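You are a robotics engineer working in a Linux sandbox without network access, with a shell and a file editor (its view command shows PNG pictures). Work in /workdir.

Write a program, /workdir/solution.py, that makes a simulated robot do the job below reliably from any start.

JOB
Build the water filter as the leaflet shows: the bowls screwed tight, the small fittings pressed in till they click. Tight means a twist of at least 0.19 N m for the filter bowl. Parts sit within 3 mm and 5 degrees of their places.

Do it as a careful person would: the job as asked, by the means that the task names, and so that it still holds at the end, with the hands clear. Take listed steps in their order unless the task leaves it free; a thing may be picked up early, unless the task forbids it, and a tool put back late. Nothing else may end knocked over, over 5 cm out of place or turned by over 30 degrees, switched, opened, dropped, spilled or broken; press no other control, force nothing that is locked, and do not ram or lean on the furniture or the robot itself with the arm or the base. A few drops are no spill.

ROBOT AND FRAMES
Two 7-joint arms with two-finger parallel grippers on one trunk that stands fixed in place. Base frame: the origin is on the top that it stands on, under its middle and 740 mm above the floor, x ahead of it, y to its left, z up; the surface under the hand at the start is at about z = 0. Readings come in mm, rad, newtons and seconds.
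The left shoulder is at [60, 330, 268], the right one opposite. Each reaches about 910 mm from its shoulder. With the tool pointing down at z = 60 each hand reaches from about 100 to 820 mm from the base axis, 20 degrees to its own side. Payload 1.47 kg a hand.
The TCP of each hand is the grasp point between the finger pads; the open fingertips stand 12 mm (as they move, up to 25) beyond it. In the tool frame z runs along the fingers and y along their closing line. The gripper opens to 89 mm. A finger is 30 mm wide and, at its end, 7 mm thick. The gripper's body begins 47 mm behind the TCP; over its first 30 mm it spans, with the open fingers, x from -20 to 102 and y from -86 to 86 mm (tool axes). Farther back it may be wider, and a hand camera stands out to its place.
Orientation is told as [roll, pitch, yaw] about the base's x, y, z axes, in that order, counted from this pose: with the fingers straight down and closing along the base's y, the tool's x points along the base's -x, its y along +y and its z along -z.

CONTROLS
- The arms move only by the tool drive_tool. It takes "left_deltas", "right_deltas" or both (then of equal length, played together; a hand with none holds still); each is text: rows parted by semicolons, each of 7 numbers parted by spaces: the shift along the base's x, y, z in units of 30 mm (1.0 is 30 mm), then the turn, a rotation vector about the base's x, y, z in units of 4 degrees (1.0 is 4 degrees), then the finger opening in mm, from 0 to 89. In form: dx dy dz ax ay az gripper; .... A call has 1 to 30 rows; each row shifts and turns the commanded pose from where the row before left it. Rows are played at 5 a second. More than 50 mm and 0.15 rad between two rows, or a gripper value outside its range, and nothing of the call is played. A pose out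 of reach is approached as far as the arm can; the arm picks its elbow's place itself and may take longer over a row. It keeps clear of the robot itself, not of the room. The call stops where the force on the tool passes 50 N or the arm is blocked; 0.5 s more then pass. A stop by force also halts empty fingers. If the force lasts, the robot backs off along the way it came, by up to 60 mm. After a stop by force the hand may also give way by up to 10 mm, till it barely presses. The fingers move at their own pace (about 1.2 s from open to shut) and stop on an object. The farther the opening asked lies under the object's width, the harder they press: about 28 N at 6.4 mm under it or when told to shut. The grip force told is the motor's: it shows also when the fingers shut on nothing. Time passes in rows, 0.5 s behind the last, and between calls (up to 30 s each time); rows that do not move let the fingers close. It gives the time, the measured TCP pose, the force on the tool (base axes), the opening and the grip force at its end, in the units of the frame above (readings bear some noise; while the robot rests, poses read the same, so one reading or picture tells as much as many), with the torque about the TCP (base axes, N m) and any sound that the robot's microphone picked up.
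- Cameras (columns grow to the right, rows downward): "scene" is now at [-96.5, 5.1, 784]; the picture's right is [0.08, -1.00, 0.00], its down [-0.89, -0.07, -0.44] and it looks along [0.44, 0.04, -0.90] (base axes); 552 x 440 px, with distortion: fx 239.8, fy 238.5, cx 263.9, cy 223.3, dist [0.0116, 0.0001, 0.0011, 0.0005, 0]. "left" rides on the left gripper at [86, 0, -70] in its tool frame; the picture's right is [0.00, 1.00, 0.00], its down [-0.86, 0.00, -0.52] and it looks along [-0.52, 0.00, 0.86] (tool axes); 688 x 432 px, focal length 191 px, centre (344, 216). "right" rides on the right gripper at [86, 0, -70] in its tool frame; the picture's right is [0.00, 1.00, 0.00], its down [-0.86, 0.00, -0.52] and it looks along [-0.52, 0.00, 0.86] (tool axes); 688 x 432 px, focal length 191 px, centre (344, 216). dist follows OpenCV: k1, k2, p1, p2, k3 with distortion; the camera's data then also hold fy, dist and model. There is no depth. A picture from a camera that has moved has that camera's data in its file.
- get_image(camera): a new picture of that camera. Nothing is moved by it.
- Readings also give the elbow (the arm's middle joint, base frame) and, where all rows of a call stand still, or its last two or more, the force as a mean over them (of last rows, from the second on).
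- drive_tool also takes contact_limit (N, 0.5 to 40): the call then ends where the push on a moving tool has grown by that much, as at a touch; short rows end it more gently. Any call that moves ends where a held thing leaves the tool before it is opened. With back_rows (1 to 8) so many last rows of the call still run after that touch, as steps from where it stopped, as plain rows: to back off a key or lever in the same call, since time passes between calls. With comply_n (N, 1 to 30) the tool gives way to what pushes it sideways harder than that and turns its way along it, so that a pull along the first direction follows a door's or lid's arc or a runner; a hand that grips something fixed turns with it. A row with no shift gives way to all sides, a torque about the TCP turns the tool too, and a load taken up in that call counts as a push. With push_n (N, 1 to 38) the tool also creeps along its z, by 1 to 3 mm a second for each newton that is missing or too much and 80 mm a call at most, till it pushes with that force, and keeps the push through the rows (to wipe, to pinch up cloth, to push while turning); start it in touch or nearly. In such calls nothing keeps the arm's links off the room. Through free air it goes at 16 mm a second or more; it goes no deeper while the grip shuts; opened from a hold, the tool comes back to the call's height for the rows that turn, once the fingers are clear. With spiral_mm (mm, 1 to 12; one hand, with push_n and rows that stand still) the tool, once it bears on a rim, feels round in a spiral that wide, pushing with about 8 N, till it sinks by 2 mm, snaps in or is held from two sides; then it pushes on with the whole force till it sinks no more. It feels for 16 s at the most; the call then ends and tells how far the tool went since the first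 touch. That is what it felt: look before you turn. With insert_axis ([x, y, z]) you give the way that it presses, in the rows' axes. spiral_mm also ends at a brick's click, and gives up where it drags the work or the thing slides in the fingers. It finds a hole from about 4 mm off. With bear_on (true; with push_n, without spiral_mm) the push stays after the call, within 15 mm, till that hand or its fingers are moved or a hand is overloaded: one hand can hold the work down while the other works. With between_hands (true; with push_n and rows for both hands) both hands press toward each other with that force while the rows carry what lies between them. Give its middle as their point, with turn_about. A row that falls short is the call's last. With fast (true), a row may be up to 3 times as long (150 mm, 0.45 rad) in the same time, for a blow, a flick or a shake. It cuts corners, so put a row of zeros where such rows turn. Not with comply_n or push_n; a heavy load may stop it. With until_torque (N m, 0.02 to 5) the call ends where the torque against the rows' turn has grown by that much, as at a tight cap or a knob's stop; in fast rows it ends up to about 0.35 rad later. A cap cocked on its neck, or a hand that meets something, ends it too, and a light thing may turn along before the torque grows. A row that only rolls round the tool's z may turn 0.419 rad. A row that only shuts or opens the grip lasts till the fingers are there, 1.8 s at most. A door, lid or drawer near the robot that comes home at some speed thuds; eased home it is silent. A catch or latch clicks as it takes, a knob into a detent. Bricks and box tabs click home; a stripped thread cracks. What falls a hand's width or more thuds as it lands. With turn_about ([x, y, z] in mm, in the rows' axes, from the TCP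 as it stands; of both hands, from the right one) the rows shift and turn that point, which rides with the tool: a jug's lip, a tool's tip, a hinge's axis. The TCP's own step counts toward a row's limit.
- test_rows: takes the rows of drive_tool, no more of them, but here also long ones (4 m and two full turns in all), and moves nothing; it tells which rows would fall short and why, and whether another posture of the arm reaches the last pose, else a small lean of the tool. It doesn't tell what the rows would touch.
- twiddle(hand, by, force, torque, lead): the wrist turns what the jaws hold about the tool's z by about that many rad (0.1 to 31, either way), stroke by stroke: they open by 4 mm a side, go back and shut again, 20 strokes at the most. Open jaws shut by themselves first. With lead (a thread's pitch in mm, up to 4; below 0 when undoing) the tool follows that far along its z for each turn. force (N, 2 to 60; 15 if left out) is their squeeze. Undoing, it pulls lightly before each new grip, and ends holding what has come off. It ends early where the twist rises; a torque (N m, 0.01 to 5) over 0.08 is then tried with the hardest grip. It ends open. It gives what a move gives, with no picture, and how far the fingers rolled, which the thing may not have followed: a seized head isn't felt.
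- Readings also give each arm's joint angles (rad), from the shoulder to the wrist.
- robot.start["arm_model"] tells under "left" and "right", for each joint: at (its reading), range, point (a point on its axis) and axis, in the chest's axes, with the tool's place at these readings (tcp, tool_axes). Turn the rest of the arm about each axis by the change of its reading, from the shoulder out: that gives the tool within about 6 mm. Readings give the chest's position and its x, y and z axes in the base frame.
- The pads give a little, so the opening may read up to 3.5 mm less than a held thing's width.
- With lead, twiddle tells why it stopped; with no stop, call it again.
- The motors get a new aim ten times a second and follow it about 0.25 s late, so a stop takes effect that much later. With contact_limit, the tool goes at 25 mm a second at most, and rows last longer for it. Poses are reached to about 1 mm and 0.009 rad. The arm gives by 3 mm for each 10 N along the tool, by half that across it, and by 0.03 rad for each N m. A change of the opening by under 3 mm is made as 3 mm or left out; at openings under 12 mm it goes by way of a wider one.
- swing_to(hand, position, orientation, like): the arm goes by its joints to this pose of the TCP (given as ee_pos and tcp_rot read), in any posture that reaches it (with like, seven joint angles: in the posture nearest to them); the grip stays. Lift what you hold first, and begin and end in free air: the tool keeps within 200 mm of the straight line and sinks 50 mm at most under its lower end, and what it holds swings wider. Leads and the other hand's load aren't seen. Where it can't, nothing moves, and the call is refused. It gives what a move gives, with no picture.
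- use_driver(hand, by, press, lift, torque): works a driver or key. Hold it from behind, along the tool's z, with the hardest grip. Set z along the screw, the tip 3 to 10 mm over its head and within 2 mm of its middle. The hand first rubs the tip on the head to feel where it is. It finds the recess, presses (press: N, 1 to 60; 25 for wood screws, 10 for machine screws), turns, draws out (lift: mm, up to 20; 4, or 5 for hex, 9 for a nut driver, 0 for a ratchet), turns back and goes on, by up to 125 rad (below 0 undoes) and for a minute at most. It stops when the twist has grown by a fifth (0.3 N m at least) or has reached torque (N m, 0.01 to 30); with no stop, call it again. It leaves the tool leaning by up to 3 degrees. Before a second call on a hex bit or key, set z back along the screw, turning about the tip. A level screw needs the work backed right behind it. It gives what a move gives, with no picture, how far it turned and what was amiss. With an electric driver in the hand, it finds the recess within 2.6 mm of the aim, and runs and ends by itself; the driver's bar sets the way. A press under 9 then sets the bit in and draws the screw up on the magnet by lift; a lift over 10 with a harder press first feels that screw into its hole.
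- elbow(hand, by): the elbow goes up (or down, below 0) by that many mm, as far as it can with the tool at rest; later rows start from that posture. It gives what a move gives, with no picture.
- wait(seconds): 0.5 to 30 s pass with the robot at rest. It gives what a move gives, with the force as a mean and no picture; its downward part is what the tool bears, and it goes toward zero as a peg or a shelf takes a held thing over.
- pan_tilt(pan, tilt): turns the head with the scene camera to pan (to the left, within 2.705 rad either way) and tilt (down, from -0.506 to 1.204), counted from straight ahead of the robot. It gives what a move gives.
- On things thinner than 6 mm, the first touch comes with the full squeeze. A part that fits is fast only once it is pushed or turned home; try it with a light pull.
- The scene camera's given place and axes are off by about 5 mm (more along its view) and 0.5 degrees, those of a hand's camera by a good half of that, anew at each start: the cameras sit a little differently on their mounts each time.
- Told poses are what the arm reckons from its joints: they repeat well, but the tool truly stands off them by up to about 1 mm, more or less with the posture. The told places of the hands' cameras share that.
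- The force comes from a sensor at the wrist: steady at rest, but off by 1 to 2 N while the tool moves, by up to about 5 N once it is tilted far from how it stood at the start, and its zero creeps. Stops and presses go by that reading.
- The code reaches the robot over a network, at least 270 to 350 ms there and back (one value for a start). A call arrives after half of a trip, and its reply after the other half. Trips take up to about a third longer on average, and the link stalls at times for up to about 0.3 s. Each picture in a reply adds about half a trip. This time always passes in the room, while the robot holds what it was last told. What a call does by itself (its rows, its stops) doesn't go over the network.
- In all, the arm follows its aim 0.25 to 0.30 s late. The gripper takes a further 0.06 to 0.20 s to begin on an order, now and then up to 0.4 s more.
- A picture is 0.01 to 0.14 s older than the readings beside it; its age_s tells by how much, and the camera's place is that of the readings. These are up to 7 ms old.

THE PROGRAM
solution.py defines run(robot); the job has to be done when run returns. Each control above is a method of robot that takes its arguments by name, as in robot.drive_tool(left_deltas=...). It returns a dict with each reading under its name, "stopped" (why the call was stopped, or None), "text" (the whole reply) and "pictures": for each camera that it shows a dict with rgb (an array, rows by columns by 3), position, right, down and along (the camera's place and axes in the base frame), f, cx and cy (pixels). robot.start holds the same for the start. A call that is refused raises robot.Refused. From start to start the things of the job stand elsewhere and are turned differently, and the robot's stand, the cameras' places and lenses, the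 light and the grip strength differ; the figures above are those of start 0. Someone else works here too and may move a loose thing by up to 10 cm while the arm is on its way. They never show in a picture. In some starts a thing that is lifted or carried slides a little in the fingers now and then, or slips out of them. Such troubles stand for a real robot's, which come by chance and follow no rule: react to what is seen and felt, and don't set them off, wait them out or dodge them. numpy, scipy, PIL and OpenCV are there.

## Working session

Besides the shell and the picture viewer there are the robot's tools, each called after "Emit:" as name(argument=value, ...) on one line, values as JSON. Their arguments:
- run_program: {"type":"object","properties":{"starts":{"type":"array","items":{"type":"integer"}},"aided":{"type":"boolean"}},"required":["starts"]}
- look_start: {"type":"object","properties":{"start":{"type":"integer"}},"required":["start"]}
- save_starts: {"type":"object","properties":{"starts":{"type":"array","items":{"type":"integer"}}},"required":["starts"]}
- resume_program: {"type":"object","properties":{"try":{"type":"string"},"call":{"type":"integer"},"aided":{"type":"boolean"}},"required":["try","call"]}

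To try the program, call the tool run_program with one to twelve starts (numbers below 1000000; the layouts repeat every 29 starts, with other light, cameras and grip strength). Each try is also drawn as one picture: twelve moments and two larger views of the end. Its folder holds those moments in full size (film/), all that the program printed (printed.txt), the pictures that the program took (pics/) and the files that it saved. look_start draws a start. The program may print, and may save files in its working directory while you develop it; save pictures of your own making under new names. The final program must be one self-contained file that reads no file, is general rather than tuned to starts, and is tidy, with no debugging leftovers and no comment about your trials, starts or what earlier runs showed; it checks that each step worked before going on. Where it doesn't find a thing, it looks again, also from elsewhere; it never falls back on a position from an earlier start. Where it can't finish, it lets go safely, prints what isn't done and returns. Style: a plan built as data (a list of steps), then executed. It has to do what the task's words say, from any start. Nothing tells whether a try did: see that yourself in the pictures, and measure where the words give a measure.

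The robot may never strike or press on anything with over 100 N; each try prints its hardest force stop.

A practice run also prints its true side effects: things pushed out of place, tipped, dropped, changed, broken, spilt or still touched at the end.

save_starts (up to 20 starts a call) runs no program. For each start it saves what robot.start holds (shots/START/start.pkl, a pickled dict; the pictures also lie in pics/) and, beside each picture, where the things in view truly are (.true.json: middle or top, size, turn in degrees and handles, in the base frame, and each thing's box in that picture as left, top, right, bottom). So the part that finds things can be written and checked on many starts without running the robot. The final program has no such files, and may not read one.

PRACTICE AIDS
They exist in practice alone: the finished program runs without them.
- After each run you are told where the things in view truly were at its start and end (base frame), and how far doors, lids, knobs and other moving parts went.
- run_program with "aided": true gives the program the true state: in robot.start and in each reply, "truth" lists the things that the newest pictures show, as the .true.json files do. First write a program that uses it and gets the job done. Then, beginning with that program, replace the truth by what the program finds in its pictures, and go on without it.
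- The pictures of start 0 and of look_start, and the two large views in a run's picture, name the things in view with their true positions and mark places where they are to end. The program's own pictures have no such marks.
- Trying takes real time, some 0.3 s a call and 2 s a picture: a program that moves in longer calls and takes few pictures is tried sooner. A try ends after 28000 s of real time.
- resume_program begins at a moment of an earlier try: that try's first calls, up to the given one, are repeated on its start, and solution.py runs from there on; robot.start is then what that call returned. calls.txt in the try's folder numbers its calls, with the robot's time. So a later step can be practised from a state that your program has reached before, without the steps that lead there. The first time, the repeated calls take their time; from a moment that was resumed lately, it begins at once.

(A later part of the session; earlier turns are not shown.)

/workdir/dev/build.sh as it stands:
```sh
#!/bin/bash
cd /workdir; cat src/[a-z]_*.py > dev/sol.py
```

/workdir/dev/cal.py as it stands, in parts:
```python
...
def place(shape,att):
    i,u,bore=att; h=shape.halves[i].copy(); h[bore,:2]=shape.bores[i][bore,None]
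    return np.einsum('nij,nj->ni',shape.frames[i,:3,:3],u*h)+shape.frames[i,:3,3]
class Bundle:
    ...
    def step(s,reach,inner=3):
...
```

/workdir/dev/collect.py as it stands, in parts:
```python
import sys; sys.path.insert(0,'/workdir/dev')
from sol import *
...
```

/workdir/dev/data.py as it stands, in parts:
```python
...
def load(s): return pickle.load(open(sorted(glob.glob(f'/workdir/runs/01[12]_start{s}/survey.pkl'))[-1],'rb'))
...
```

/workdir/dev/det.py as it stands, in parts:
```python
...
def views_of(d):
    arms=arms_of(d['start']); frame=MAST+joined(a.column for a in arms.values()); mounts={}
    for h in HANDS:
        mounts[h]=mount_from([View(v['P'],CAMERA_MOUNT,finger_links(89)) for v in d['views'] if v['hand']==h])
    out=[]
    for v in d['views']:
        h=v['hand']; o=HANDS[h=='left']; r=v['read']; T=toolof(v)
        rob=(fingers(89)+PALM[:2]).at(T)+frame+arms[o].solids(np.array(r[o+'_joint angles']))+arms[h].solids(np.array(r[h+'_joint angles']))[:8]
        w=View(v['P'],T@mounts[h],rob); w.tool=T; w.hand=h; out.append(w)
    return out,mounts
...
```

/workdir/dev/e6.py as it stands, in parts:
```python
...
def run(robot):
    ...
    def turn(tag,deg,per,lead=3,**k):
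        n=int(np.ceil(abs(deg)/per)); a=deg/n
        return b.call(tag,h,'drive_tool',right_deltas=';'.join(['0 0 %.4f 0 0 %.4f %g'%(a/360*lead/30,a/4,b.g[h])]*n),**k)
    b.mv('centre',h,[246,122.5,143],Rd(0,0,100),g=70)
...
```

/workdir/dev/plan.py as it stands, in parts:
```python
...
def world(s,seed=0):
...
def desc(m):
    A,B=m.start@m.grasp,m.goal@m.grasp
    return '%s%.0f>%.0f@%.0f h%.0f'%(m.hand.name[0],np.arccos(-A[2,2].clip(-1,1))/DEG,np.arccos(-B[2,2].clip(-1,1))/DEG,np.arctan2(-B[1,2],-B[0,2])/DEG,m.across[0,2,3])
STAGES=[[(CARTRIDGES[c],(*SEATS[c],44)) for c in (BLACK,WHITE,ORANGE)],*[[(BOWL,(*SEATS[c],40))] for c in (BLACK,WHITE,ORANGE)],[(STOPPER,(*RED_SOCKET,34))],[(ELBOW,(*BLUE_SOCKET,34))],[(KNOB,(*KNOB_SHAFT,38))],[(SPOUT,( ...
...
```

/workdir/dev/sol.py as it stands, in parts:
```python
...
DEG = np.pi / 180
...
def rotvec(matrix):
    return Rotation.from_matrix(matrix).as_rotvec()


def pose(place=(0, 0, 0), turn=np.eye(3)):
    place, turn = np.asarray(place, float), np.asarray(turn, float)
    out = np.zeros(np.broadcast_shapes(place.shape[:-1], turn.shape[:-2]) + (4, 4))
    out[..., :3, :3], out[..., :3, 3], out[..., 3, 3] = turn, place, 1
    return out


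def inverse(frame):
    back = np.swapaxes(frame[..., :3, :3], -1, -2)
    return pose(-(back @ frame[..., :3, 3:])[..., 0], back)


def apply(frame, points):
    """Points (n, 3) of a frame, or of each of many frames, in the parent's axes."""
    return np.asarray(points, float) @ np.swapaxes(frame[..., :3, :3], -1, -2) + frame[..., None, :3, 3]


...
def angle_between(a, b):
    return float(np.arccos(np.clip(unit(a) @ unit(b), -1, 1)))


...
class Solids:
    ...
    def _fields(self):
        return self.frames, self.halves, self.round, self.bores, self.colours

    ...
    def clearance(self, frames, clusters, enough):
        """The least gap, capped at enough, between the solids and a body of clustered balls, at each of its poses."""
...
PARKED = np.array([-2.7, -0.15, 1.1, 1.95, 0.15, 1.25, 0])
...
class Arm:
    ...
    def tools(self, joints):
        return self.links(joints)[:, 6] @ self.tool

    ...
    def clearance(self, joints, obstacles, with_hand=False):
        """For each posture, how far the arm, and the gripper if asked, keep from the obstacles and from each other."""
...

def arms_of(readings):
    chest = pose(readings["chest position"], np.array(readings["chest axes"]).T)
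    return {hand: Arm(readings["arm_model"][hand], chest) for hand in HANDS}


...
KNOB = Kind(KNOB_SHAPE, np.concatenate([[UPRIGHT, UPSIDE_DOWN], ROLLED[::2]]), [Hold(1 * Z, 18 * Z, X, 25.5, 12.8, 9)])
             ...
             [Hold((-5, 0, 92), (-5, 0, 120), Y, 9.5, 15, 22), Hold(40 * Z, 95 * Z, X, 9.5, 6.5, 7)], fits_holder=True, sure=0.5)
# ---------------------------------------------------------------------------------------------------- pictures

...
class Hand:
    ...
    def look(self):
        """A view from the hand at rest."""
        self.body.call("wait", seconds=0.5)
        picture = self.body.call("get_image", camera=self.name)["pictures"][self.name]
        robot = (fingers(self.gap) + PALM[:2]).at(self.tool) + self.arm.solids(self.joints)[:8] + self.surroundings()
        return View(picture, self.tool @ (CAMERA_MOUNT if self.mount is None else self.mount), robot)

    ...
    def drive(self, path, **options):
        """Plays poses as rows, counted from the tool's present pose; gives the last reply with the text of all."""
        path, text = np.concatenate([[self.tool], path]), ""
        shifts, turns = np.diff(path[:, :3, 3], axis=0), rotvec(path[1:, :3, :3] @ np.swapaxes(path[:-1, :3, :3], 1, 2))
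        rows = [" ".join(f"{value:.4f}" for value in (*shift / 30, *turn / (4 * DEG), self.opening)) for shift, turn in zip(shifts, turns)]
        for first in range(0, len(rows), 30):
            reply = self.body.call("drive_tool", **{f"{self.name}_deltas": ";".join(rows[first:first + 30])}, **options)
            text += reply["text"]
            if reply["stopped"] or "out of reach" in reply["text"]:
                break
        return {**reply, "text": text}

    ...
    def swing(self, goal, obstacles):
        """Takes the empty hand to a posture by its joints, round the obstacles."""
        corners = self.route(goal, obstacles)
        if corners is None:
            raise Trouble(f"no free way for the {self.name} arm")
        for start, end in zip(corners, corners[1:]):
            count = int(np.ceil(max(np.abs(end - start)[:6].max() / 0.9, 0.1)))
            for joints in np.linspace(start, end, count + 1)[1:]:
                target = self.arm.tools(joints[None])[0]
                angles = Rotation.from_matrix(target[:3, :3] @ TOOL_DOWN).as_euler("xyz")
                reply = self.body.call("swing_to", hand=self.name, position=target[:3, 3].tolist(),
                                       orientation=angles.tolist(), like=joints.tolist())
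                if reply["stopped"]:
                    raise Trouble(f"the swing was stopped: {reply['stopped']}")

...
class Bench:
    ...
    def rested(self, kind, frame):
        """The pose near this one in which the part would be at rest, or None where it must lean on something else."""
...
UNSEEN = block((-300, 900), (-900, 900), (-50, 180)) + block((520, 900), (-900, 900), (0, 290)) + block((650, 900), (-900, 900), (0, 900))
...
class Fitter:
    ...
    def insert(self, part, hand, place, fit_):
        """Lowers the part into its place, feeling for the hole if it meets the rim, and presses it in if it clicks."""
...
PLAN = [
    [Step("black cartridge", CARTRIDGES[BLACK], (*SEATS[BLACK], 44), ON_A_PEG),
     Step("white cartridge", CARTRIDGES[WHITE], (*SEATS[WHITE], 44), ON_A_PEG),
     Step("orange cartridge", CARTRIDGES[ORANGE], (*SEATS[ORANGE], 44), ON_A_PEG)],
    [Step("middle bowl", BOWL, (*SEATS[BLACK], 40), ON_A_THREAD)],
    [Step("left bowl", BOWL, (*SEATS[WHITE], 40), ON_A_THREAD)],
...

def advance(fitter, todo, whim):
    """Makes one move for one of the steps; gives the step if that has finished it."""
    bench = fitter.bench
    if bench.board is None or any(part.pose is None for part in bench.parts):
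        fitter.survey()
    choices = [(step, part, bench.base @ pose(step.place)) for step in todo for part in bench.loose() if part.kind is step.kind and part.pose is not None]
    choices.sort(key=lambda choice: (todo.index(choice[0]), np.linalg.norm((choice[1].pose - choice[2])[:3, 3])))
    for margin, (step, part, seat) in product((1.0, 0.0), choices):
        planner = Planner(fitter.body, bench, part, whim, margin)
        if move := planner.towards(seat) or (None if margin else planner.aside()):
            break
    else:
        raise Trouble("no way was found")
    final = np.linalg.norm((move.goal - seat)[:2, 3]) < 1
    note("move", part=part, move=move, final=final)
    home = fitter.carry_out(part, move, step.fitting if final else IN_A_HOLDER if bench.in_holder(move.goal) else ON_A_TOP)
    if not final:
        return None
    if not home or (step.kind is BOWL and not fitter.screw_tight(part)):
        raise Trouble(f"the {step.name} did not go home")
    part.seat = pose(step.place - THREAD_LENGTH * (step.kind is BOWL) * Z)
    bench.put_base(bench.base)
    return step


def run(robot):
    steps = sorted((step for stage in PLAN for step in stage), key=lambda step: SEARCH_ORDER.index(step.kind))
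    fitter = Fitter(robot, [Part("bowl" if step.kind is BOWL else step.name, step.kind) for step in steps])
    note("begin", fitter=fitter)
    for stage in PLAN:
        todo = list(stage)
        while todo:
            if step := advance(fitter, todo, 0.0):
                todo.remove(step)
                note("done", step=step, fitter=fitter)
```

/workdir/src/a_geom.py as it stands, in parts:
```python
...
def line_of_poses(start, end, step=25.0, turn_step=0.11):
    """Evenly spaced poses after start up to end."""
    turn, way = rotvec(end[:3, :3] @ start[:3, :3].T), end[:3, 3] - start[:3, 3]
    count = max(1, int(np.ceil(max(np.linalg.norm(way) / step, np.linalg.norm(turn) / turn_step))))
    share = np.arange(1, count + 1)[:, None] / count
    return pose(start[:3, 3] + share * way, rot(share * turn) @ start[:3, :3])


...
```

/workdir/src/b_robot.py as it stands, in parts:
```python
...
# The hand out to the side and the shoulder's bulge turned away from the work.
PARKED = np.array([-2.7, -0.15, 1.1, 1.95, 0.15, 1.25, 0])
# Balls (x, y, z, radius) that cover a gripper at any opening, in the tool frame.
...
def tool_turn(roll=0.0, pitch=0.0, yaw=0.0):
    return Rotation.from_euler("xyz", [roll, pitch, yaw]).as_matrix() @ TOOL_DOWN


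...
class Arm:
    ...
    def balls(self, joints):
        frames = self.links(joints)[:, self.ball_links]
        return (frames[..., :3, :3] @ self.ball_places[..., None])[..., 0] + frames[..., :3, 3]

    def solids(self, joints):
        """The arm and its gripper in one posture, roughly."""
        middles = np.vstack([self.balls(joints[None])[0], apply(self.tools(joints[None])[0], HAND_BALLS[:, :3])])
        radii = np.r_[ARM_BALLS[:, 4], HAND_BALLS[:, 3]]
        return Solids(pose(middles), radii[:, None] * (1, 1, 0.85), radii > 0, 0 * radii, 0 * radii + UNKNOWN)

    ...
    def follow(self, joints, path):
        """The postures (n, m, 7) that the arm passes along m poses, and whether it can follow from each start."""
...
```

```bash
cd /workdir; python - <<'E'
s=open('src/h_work.py').read()
a=s.index('    for stage in PLAN:\n        todo = list')
s=s[:a]+'''    for stage in PLAN:
        while todo := [step for step in stage if not is_done(fitter.bench, step)]:
            note("state", fitter=fitter)
            advance(fitter, todo, 0.0)
    note("end", fitter=fitter)
'''
s=s.replace('''def advance(''','''def is_done(bench, step):
    return any(part.kind is step.kind and part.seat is not None and np.allclose(part.seat[:2, 3], step.place[:2]) for part in bench.parts)


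def advance(''')
open('src/h_work.py','w').write(s)
E
cat > dev/harness.py <<'E'
import sys,os,json,pickle,time,traceback,re,shutil
sys.path.insert(0,'/workdir/dev')
import sol
from sol import *
np.set_printoptions(precision=1,suppress=True,linewidth=220)
class Spy:
    def __init__(s,r,start): s.r=r; s.start=start; s.Refused=r.Refused; s.n=0; s.truth=[]; s.pic=None; s.log=open('log.txt','w')
    def __getattr__(s,name):
        def f(**k):
            s.n+=1
            try: x=getattr(s.r,name)(**k)
            except s.Refused as e: s.log.write(f'{s.n} {name} REFUSED {e}\n'); raise
            if x.get('truth'): s.truth=x['truth']
            if name=='get_image': s.pic=(s.n,k['camera']); x['pictures'][k['camera']]['n']=s.n
            h=k.get('hand') or ('left' if 'left_deltas' in k else 'right' if 'right_deltas' in k else None)
            opt={a:b for a,b in k.items() if a not in('left_deltas','right_deltas','position','orientation','like','hand')}
            line=f'{s.n} t{x.get("time",0):.0f} {name} {h or ""} {opt or ""}'
            if h:
                if name=='drive_tool': rows=k[h+'_deltas'].split(';'); line+=f' rows{len(rows)} g{rows[0].split()[-1][:4]}'
                line+=f' p{np.array(x[h+"_ee_pos"])} r{np.array(x[h+"_tcp_rot"])/DEG} F{np.array(x[h+"_ft_force"])} M{x[h+"_moment"]} gap{x[h+"_finger_gap"]}/{x[h+"_gripper_force"]}'
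                if name=='swing_to': line+=' dq%.2f'%np.abs(np.array(x[h+'_joint angles'])-k['like']).max()
            line+=' '+' || '.join(l for l in x['text'].split('\n') if l and not re.match(r'(time|left_|right_|chest|head pan|truth|(left|right) joints allow|picture|camera)',l))[:420]*(name!='get_image')
            s.log.write(line+'\n'); s.log.flush(); return x
        return f
def err(spy,part,P):
    key=part.name.split()[-1] if 'cartr' not in part.name else part.name
    ts=[t for t in spy.truth if key in t['name']]
    if not ts: return ''
    c=apply(P,[part.kind.middle+(1.85*Z if part.kind is KNOB else 0)])[0]; t=min(ts,key=lambda t:np.linalg.norm(t['centre']-c))
    tilt=angle_between(P[:3,2],Z)/DEG
    return f'err{c-t["centre"]} tilt{tilt:.0f}/{t["tilt"]}'
def delta(a,b,at=None):
    at=np.zeros(3) if at is None else at
    return f'{apply(a,[at])[0]-apply(b,[at])[0]}{rotvec(a[:3,:3]@b[:3,:3].T)/DEG}'
def state(f):
    b=f.bench
    return dict(base=b.base,board=b.board,leaflet=b.leaflet,parts=[{k:v for k,v in vars(p).items() if k!='kind'} for p in b.parts],hands=[(h.mount,h.opening) for h in f.body.hands],
                active=f.body.active and f.body.active.name,readings={k:v for k,v in f.body.readings.items() if k not in('pictures','truth')})
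def restore(f,st):
    b=f.bench; b.base,b.board,b.leaflet=st['base'],st['board'],st['leaflet']
    for p,d in zip(b.parts,st['parts']): vars(p).update(d)
    for h,(m,o) in zip(f.body.hands,st['hands']): h.mount,h.opening=m,o; f.body.active=h if h.name==st['active'] else f.body.active
def run(robot):
    st=None; start=robot.start; shutil.copy('/workdir/dev/sol.py','sol_copy.py')
    if 'arm_model' not in start or start['time']>1:
        cfg=json.load(open('/workdir/dev/resume.json')); st=pickle.load(open(f'/workdir/runs/{cfg["try"]}/state_{cfg["call"]}.pkl','rb')); start=st['readings']
    spy=Spy(robot,start); F=[]; notes=open('notes.pkl','wb')
    if st: spy.n=cfg['call']
    def say(*a): print(f'[{spy.n}]',*a,flush=True); spy.log.write('#### '+' '.join(map(str,a))+'\n')
    def note(what,**k):
        p=k.get('part'); h=k.get('hand'); v=k.get('view')
        if v is not None:
            pickle.dump(dict(what=what,n=v.picture['n'],cam=spy.pic[1],frame=v.frame,robot=v.robot._fields(),f=v.f,state=state(F[0]),part=p and F[0].bench.parts.index(p),truth=spy.truth,
                        **{a:(tuple(b) if a=='found' else [tuple(x) for x in b] if a=='fits' else b) for a,b in k.items() if a in('found','fits','before','held','tool','known','goal')}),notes); notes.flush()
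        if what=='begin':
            F.append(k['fitter'])
            if st: restore(F[0],st)
        elif what=='state': pickle.dump(state(F[0]),open(f'state_{spy.n}.pkl','wb'))
        elif what=='move':
            m=k['move']; A,B=m.start@m.grasp,m.goal@m.grasp
            say('MOVE',p.name,m.hand.name,'%.0f>%.0f@%.0f'%(np.arccos(-A[2,2].clip(-1,1))/DEG,np.arccos(-B[2,2].clip(-1,1))/DEG,np.arctan2(-B[1,2],-B[0,2])/DEG),'cam','up' if A[2,0]>0 else 'low','w',m.width,m.start[:3,3].round(),'->',m.goal[:3,3].round(),'final' if k['final'] else 'via','t%.0f cpu%.0f'%(F[0].body.readings['time'],time.process_time()))
        elif what in('recheck','top'): f=k['found']; say(' ',what,'%.2f/%d'%(f.match,f.seen),delta(f.pose,k['before'],p.kind.middle),err(spy,p,f.pose))
        elif what=='in_hand':
            f=max(k['fits'],key=lambda f:f.match); say('  in_hand',*['%.2f/%d'%(f.match,f.seen) for f in k['fits']],delta(inverse(k['tool'])@f.pose,k['held'],p.kind.middle),err(spy,p,f.pose))
        elif what=='sight': f=k['found']; say('  sight %.2f/%d'%(f.match,f.seen),delta(f.pose@inverse(k['known'])@k['goal'],k['goal']))
        elif what=='grip': say('  grip gap',h.gap,'off',(h.tool-k['pick'])[:3,3],'F',h.force)
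        elif what in('down','spiral','press'): say(' ',what,(h.tool-k['place'])[:3,3],'F',h.force,'gap',h.gap,re.findall(r'heard: .*',k['text']))
        elif what=='fine': pass
        elif what=='stroke': say('  stroke %.1f'%k['turn'],k['firm'],h.tool[:3,3],'F',h.force,'M',h.moment[2])
        elif what=='end': say('END t%.0f cpu%.0f'%(F[0].body.readings['time'],time.process_time()))
        else: say(what,{a:b for a,b in k.items() if isinstance(b,(str,int,float,tuple))})
    sol.note=note
    try: sol.run(spy)
    except Exception: say(traceback.format_exc()[-900:])
E
cat > solution.py <<'E'
import sys; sys.path.insert(0,'/workdir/dev')
from harness import run
E
bash dev/build.sh; cd dev; python -c "
from plan import *
body,b=world(1)
for h in body.hands: print(h.arm.tools(PARKED[None])[0],h.arm.clearance(PARKED[None],body.frame+UNSEEN,True))
for p in b.parts:
    t=time.time(); r=b.rested(p.kind,p.pose); print(p.name,None if r is None else ((r-p.pose)[:3,3],rotvec(r[:3,:3]@p.pose[:3,:3].T)/DEG,r[2,2]),time.time()-t)
"
```

```text
[[ -0.08   1.     0.01  78.03]
 [  1.     0.08   0.01 792.25]
 [  0.01   0.01  -1.   284.84]
 [  0.     0.     0.     1.  ]] [58.]
[[  -0.08   -1.      0.01   78.74]
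 [  -1.      0.08   -0.01 -792.08]
 [   0.01   -0.01   -1.    284.93]
 [   0.      0.      0.      1.  ]] [58.]
filter bowl (array([ 0.02, -0.02,  1.2 ]), array([-4.1, -3.5,  0. ]), np.float64(-0.0011603909117069865)) 0.02215886116027832
filter bowl (array([-0.36,  0.39, -3.17]), array([-3.1, -2.9,  0. ]), np.float64(-0.12172380769124568)) 0.016576528549194336
filter bowl (array([-0.17, -0.08,  0.52]), array([-0.1,  0.2,  0. ]), np.float64(0.9999996244391747)) 0.011944055557250977
orange cartridge (array([-0.  ,  0.  ,  0.48]), array([-0. , -0.3, -0. ]), np.float64(-9.532149783141545e-05)) 0.016450881958007812
flow knob (array([-0.1 ,  0.13,  0.54]), array([0.8, 0.6, 0. ]), np.float64(0.9999999196516337)) 0.008745193481445312
flush stopper (array([-0.  ,  0.  ,  0.33]), array([-0.4, -0.2,  0. ]), np.float64(0.0007763760160754273)) 0.0056514739990234375
inlet elbow (array([-0.01,  0.01, -0.86]), array([-1.3, -1.2,  0. ]), np.float64(-0.00043978171293610786)) 0.010148048400878906
black cartridge (array([-0.19,  0.13,  0.29]), array([0.2, 0.3, 0. ]), np.float64(0.99999967900797)) 0.006249189376831055
white cartridge (array([-0.06,  0.32, -0.12]), array([0.5, 0.1, 0. ]), np.float64(0.999999992463469)) 0.008029937744140625
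filter spout (array([0.  , 0.  , 1.25]), array([0., 0., 0.]), np.float64(0.9997376892715149)) 0.000985860824584961
```

```bash
cd /workdir; sed -i 's/\[-2.7, -0.15, 1.1, 1.95, 0.15, 1.25, 0\]/[-2.7, -0.15, 1.1, 2.2, 0.15, 1.0, 0]/' src/b_robot.py; bash dev/build.sh; cd dev; python -c "
from plan import *
body,b=world(1)
for h in body.hands: print(h.arm.tools(PARKED[None])[0],h.arm.clearance(PARKED[None],body.frame+UNSEEN,True))"
```

```text
[[ -0.11   0.99  -0.01  60.72]
 [  0.99   0.11   0.01 773.39]
 [  0.02  -0.01  -1.   200.23]
 [  0.     0.     0.     1.  ]] [-11.77]
[[  -0.11   -0.99   -0.01   61.41]
 [  -0.99    0.11   -0.01 -773.25]
 [   0.02    0.01   -1.    200.31]
 [   0.      0.      0.      1.  ]] [-11.69]
```

```bash
cd /workdir/dev; python -c "
from plan import *
np.set_printoptions(precision=2)
body,b=world(1); h=body.hands[1]
for j1 in (-2.3,-2.5,-2.7):
  q=np.array([[j1,-0.15,1.1,1.95,0.15,1.25,0]])
  for tgt in [(70,-680,320),(20,-680,320)]:
    T=pose(tgt,tool_turn(yaw=-90*DEG)); r,f=h.arm.follow(q,line_of_poses(h.arm.tools(q)[0],T)); r=r[:,-1]; print(tgt,r,f,h.arm.balls(r)[0][[1,2,7,8]].round().tolist(),[h.arm.clearance(np.r_[r[0,:6],j][None],body.frame+UNSEEN,True)[0].round() for j in (-3,-1.5,0,1.5)])
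"
```

```text
(70, -680, 320) [[-1.87 -0.45  0.27  2.19  0.12  1.38 -3.1 ]] [False] [[127.0, -350.0, 268.0], [143.0, -332.0, 315.0], [112.0, -257.0, 552.0], [33.0, -253.0, 562.0]] [np.float64(58.0), np.float64(58.0), np.float64(58.0), np.float64(58.0)]
(20, -680, 320) [[-1.92 -0.43  0.23  2.19  0.1   1.38 -3.08]] [False] [[126.0, -354.0, 268.0], [143.0, -337.0, 315.0], [112.0, -264.0, 554.0], [34.0, -254.0, 562.0]] [np.float64(58.0), np.float64(58.0), np.float64(58.0), np.float64(58.0)]
(70, -680, 320) [[-1.99 -0.45  0.37  2.18  0.16  1.38 -3.04]] [False] [[124.0, -358.0, 268.0], [142.0, -342.0, 315.0], [126.0, -263.0, 551.0], [48.0, -257.0, 564.0]] [np.float64(58.0), np.float64(58.0), np.float64(58.0), np.float64(58.0)]
(20, -680, 320) [[-2.06 -0.43  0.34  2.18  0.14  1.37 -3.02]] [False] [[122.0, -363.0, 268.0], [141.0, -349.0, 315.0], [126.0, -273.0, 553.0], [48.0, -260.0, 565.0]] [np.float64(58.0), np.float64(58.0), np.float64(58.0), np.float64(58.0)]
(70, -680, 320) [[-3.   -0.99  0.9   2.13  0.72  1.72  2.34]] [False] [[70.0, -399.0, 268.0], [114.0, -403.0, 297.0], [298.0, -347.0, 446.0], [258.0, -303.0, 499.0]] [np.float64(58.0), np.float64(58.0), np.float64(58.0), np.float64(58.0)]
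(20, -680, 320) [[-3.   -0.8   0.94  2.11  0.62  1.57  1.83]] [False] [[70.0, -399.0, 268.0], [109.0, -404.0, 304.0], [263.0, -352.0, 485.0], [212.0, -312.0, 532.0]] [np.float64(58.0), np.float64(58.0), np.float64(58.0), np.float64(58.0)]
```

```bash
cd /workdir; sed -i 's/\[-2.7, -0.15, 1.1, 2.2, 0.15, 1.0, 0\]/[-2.7, -0.1, 1.0, 1.95, 0.1, 1.55, 0]/' src/b_robot.py; bash dev/build.sh; cd dev; python -c "
from plan import *
body,b=world(1)
for h in body.hands: print(h.arm.tools(PARKED[None])[0][:3,2:].T,h.arm.clearance(PARKED[None],body.frame+UNSEEN,True),np.abs(h.arm.solids(PARKED).frames[:,1,3]).max())"
```

```text
[[  0.06  -0.29  -0.95]
 [ 33.63 714.77 268.39]] [56.39] 821.1091739624233
[[   0.06    0.29   -0.95]
 [  34.26 -714.65  268.45]] [56.45] 820.9894903879971
```

Emit:
run_program(starts=[0,22], aided=true)

```text
start 0: the program ran to its end; ended at 162 s after 72 calls; force stops 0; side effects: none; picture: runs/013_start0/film.png
truly, at the start (base frame, mm): white cartridge middle [126.0, -136.0, 17.0], turned -93.0 degrees; black cartridge middle [423.0, 385.0, 44.0], turned -19.0 degrees; orange cartridge middle [97.0, -211.0, 18.0], turned 145.0 degrees; filter bowl middle [339.0, 279.0, 36.0], turned 94.0 degrees; filter bowl middle [358.0, -55.0, 57.0], turned -90.0 degrees; filter bowl middle [497.0, -126.0, 29.0], turned 26.0 degrees; filter spout middle [403.0, 23.0, 76.0], turned 0.0 degrees; inlet elbow middle [269.0, 379.0, 16.0], turned 19.0 degrees; flush stopper middle [458.0, 449.0, 9.0], turned 102.0 degrees; flow knob middle [359.0, 95.0, 19.0], turned 31.0 degrees; water filter leaflet middle [592.0, 144.0, 133.0], turned -92.0 degrees; beige work board middle [308.0, 135.0, 12.0], turned -90.0 degrees; filter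 base middle [246.0, 135.0, 39.0], turned -90.0 degrees
truly, at the end (base frame, mm): white cartridge middle [259.0, -142.0, 26.0], turned -93.0 degrees; black cartridge middle [245.0, 138.0, 88.0], turned -10.0 degrees; orange cartridge middle [97.0, -211.0, 18.0], turned 145.0 degrees; filter bowl middle [339.0, 279.0, 36.0], turned 94.0 degrees; filter bowl middle [358.0, -55.0, 57.0], turned -90.0 degrees; filter bowl middle [497.0, -126.0, 29.0], turned 26.0 degrees; filter spout middle [402.0, 22.0, 76.0], turned 0.0 degrees; inlet elbow middle [269.0, 379.0, 16.0], turned 19.0 degrees; flush stopper middle [458.0, 449.0, 9.0], turned 102.0 degrees; flow knob middle [359.0, 95.0, 19.0], turned 31.0 degrees; filter base middle [246.0, 135.0, 39.0], turned -90.0 degrees; beige work board middle [308.0, 135.0, 12.0], turned -90.0 degrees
[35] MOVE black cartridge right 30>30@-120 cam up w 35.0 [424. 386.   8.] -> [246. 139.  50.] final t69 cpu29
[40]   recheck 0.97/100 [-0.5  0.2  0.4][ 0.3 -0.2 -1.5] err[0.7 0.7 0.5] tilt0/0
[43]   recheck 0.97/112 [0.1 0.1 0.4][ 0.3 -0.3 -1.5] err[0.8 0.8 0.5] tilt0/0
[46]   grip gap 34.7 off [-0.1  1.3  0.2] F [ 0.7 -1.6  0.3]
[50]   in_hand 0.86/61 [-0.7  0.   0. ][-0.1  1.1 -0. ] err[ 0.3  0.7 -0.5] tilt1/0
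[50]   sight 0.79/631 [ 0.5 -0.1  0.3][0.  0.  0.1]
[53]   in_hand 0.82/42 [ 0.6  0.1 -0.1][-0.1  0.4 -0. ] err[ 1.2  0.5 -0.5] tilt0/1
[53]   sight 0.79/680 [ 0.3 -0.3  0.2][0.  0.  0.1]
[56]   down [0.3 1.1 2. ] F [ 1.8 -1.4  0.8] gap 34.7 []
[59] MOVE white cartridge right 52>38@-150 cam up w 35.0 [  89. -134.   17.] -> [246. 224.  51.] final t139 cpu31
[64]   recheck 0.90/94 [-0.1 -0.8 -0.2][-0.  -0.1  0. ] err[-0.8 -0.5  0.2] tilt90/90
[67]   recheck 0.78/115 [-0.   0.1 -0.1][0.  0.5 0.1] err[-0.8 -0.4  0.2] tilt90/90
[70]   grip gap 33.9 off [-0.5 -0.   0.1] F [0.8 1.7 0.6]
[72] Traceback (most recent call last):
  File "/workdir/dev/harness.py", line 73, in run
    try: sol.run(spy)
         ~~~~~~~^^^^^
  File "/workdir/dev/sol.py", line 1603, in run
    advance(fitter, todo, 0.0)
    ~~~~~~~^^^^^^^^^^^^^^^^^^^
  File "/workdir/dev/sol.py", line 1586, in advance
    home = fitter.carry_out(part, move, step.fitting if final else IN_A_HOLDER if bench.in_holder(move.goal) else ON_A_TOP)
  File "/workdir/dev/sol.py", line 1483, in carry_out
    hand.travel(*move.across)
    ~~~~~~~~~~~^^^^^^^^^^^^^^
  File "/workdir/dev/sol.py", line 909, in travel
    raise Trouble(f"the {self.name} hand did not arrive: {reply['stopped']}")
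sol.Trouble: the right hand did not arrive: stopped in row 7 (right hand): the held thing left the tool; the commanded pose is now the measured one

start 22: the program ran to its end; ended at 169 s after 73 calls; force stops 0; side effects: wf white is still touched; picture: runs/013_start22/film.png
truly, at the start (base frame, mm): white cartridge middle [75.0, -98.0, 17.0], turned 0.0 degrees; black cartridge middle [274.0, 214.0, 44.0], turned -5.0 degrees; orange cartridge middle [240.0, -337.0, 44.0], turned 173.0 degrees; filter bowl middle [346.0, 138.0, 36.0], turned 145.0 degrees; filter bowl middle [307.0, 55.0, 36.0], turned -94.0 degrees; filter bowl middle [176.0, -301.0, 36.0], turned -90.0 degrees; filter spout middle [353.0, -127.0, 76.0], turned 0.0 degrees; inlet elbow middle [308.0, 260.0, 30.0], turned -90.0 degrees; flush stopper middle [322.0, 376.0, 10.0], turned 91.0 degrees; flow knob middle [291.0, -134.0, 19.0], turned -118.0 degrees; water filter leaflet middle [532.0, 35.0, 133.0], turned -83.0 degrees; beige work board middle [258.0, -15.0, 12.0], turned -90.0 degrees; filter base middle [196.0, -15.0, 39.0], turned -90.0 degrees
truly, at the end (base frame, mm): white cartridge middle [196.0, 73.0, 194.0], turned 150.0 degrees; black cartridge middle [196.0, -11.0, 88.0], turned -4.0 degrees; orange cartridge middle [240.0, -337.0, 44.0], turned 173.0 degrees; filter bowl middle [346.0, 138.0, 36.0], turned 145.0 degrees; filter bowl middle [307.0, 55.0, 36.0], turned -94.0 degrees; filter bowl middle [176.0, -301.0, 36.0], turned -90.0 degrees; filter spout middle [352.0, -128.0, 76.0], turned 0.0 degrees; inlet elbow middle [308.0, 260.0, 30.0], turned -90.0 degrees; flush stopper middle [322.0, 376.0, 10.0], turned 91.0 degrees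; flow knob middle [291.0, -134.0, 19.0], turned -118.0 degrees; filter base middle [196.0, -15.0, 39.0], turned -90.0 degrees; beige work board middle [258.0, -15.0, 12.0], turned -90.0 degrees; water filter leaflet middle [532.0, 35.0, 133.0], turned -83.0 degrees
[36] MOVE black cartridge right 0>0@-60 cam up w 35.0 [274. 214.   8.] -> [196. -12.  52.] final t67 cpu33
[40]   recheck 0.97/108 [ 1.  -0.5  0.2][-0.  -0.4  0.1] err[ 1.  -0.6  0.3] tilt0/0
[43]   recheck 0.96/125 [0.2 0.2 0.3][ 0.  -0.4 -0.1] err[ 1.  -0.4  0.4] tilt0/0
[46]   grip gap 34.8 off [ 0.1 -0.1  0.5] F [-0.2  0.   0. ]
[50]   in_hand 0.92/86 [-0.   0.   0.1][ 0.   0.6 -0. ] err[ 0.9 -0.7 -0. ] tilt1/0
[50]   sight 0.83/1077 [ 1.2 -0.  -0.1][ 0.  0. -0.]
[53]   in_hand 0.93/73 [-0.   0.   0.1][ 0.   0.9 -0. ] err[ 0.7 -0.1 -0.1] tilt1/1
[53]   sight 0.80/1119 [ 1.2  0.  -0.1][ 0.  0. -0.]
[56]   down [ 0.3 -0.5  0.5] F [-0.1 -1.1  0.5] gap 34.8 []
[59] MOVE white cartridge right 30>60@150 cam up w 35.0 [ 38. -97.  17.] -> [196.  73.  52.] final t137 cpu35
[63]   recheck 0.68/76 [-0.2 -2.7 -0.1][0.  0.2 0. ] err[-1.2 -1.9  0.3] tilt90/90
[66]   recheck 0.87/119 [0.6 1.2 0. ][ 0.  -0.7  0.5] err[-0.7 -0.6  0.5] tilt91/90
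[69]   grip gap 33.6 off [-0.  -0.4 -0.9] F [-0.3  0.   0.1]
[73]   in_hand 0.20/77 0.27/96 [ 8.2 -0.4  1.3][ 0.  -1.5  0. ] err[-3.   1.2 -8.6] tilt2/180
[73] Traceback (most recent call last):
  File "/workdir/dev/harness.py", line 73, in run
    try: sol.run(spy)
         ~~~~~~~^^^^^
  File "/workdir/dev/sol.py", line 1603, in run
    advance(fitter, todo, 0.0)
    ~~~~~~~^^^^^^^^^^^^^^^^^^^
  File "/workdir/dev/sol.py", line 1586, in advance
    home = fitter.carry_out(part, move, step.fitting if final else IN_A_HOLDER if bench.in_holder(move.goal) else ON_A_TOP)
  File "/workdir/dev/sol.py", line 1484, in carry_out
    place, held = self.line_up(part, move, held, fit_.entry)
                  ~~~~~~~~~~~~^^^^^^^^^^^^^^^^^^^^^^^^^^^^^^
  File "/workdir/dev/sol.py", line 1449, in line_up
    held = self.in_hand(hand, part, held, view)
  File "/workdir/dev/sol.py", line 1429, in in_hand
    raise Trouble(f"the {part.name} is not seen between the fingers")
sol.Trouble: the white cartridge is not seen between the fingers
```

```bash
cd /workdir && ls && wc -l src/*.py dev/*.py
```

```text
dev
pics
runs
shots
solution.py
src
start0
   279 src/a_geom.py
   196 src/b_robot.py
   121 src/c_parts.py
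   238 src/d_vision.py
   126 src/e_motion.py
   145 src/f_bench.py
   210 src/g_plan.py
   289 src/h_work.py
    58 dev/cal.py
    26 dev/cal1.py
    10 dev/cal1m.py
    52 dev/cal2.py
    20 dev/collect.py
    34 dev/data.py
    31 dev/det.py
    14 dev/e1.py
    28 dev/e2.py
    33 dev/e3.py
    34 dev/e4.py
    24 dev/e5.py
    37 dev/e6.py
    44 dev/e7.py
    35 dev/e8.py
    74 dev/harness.py
    18 dev/init.py
    26 dev/kin.py
    29 dev/lab.py
     7 dev/lab2.py
    31 dev/lib.py
    11 dev/mont.py
    60 dev/plan.py
  1604 dev/sol.py
     8 dev/summ.py
    14 dev/t1.py
    22 dev/t10.py
     9 dev/t11.py
    22 dev/t12.py
    15 dev/t13.py
    19 dev/t14.py
     5 dev/t15.py
     6 dev/t16.py
    31 dev/t2.py
    19 dev/t3.py
    16 dev/t4.py
    24 dev/t5.py
    26 dev/t6.py
     8 dev/t7.py
     8 dev/t8.py
     9 dev/t9.py
  4205 total
```

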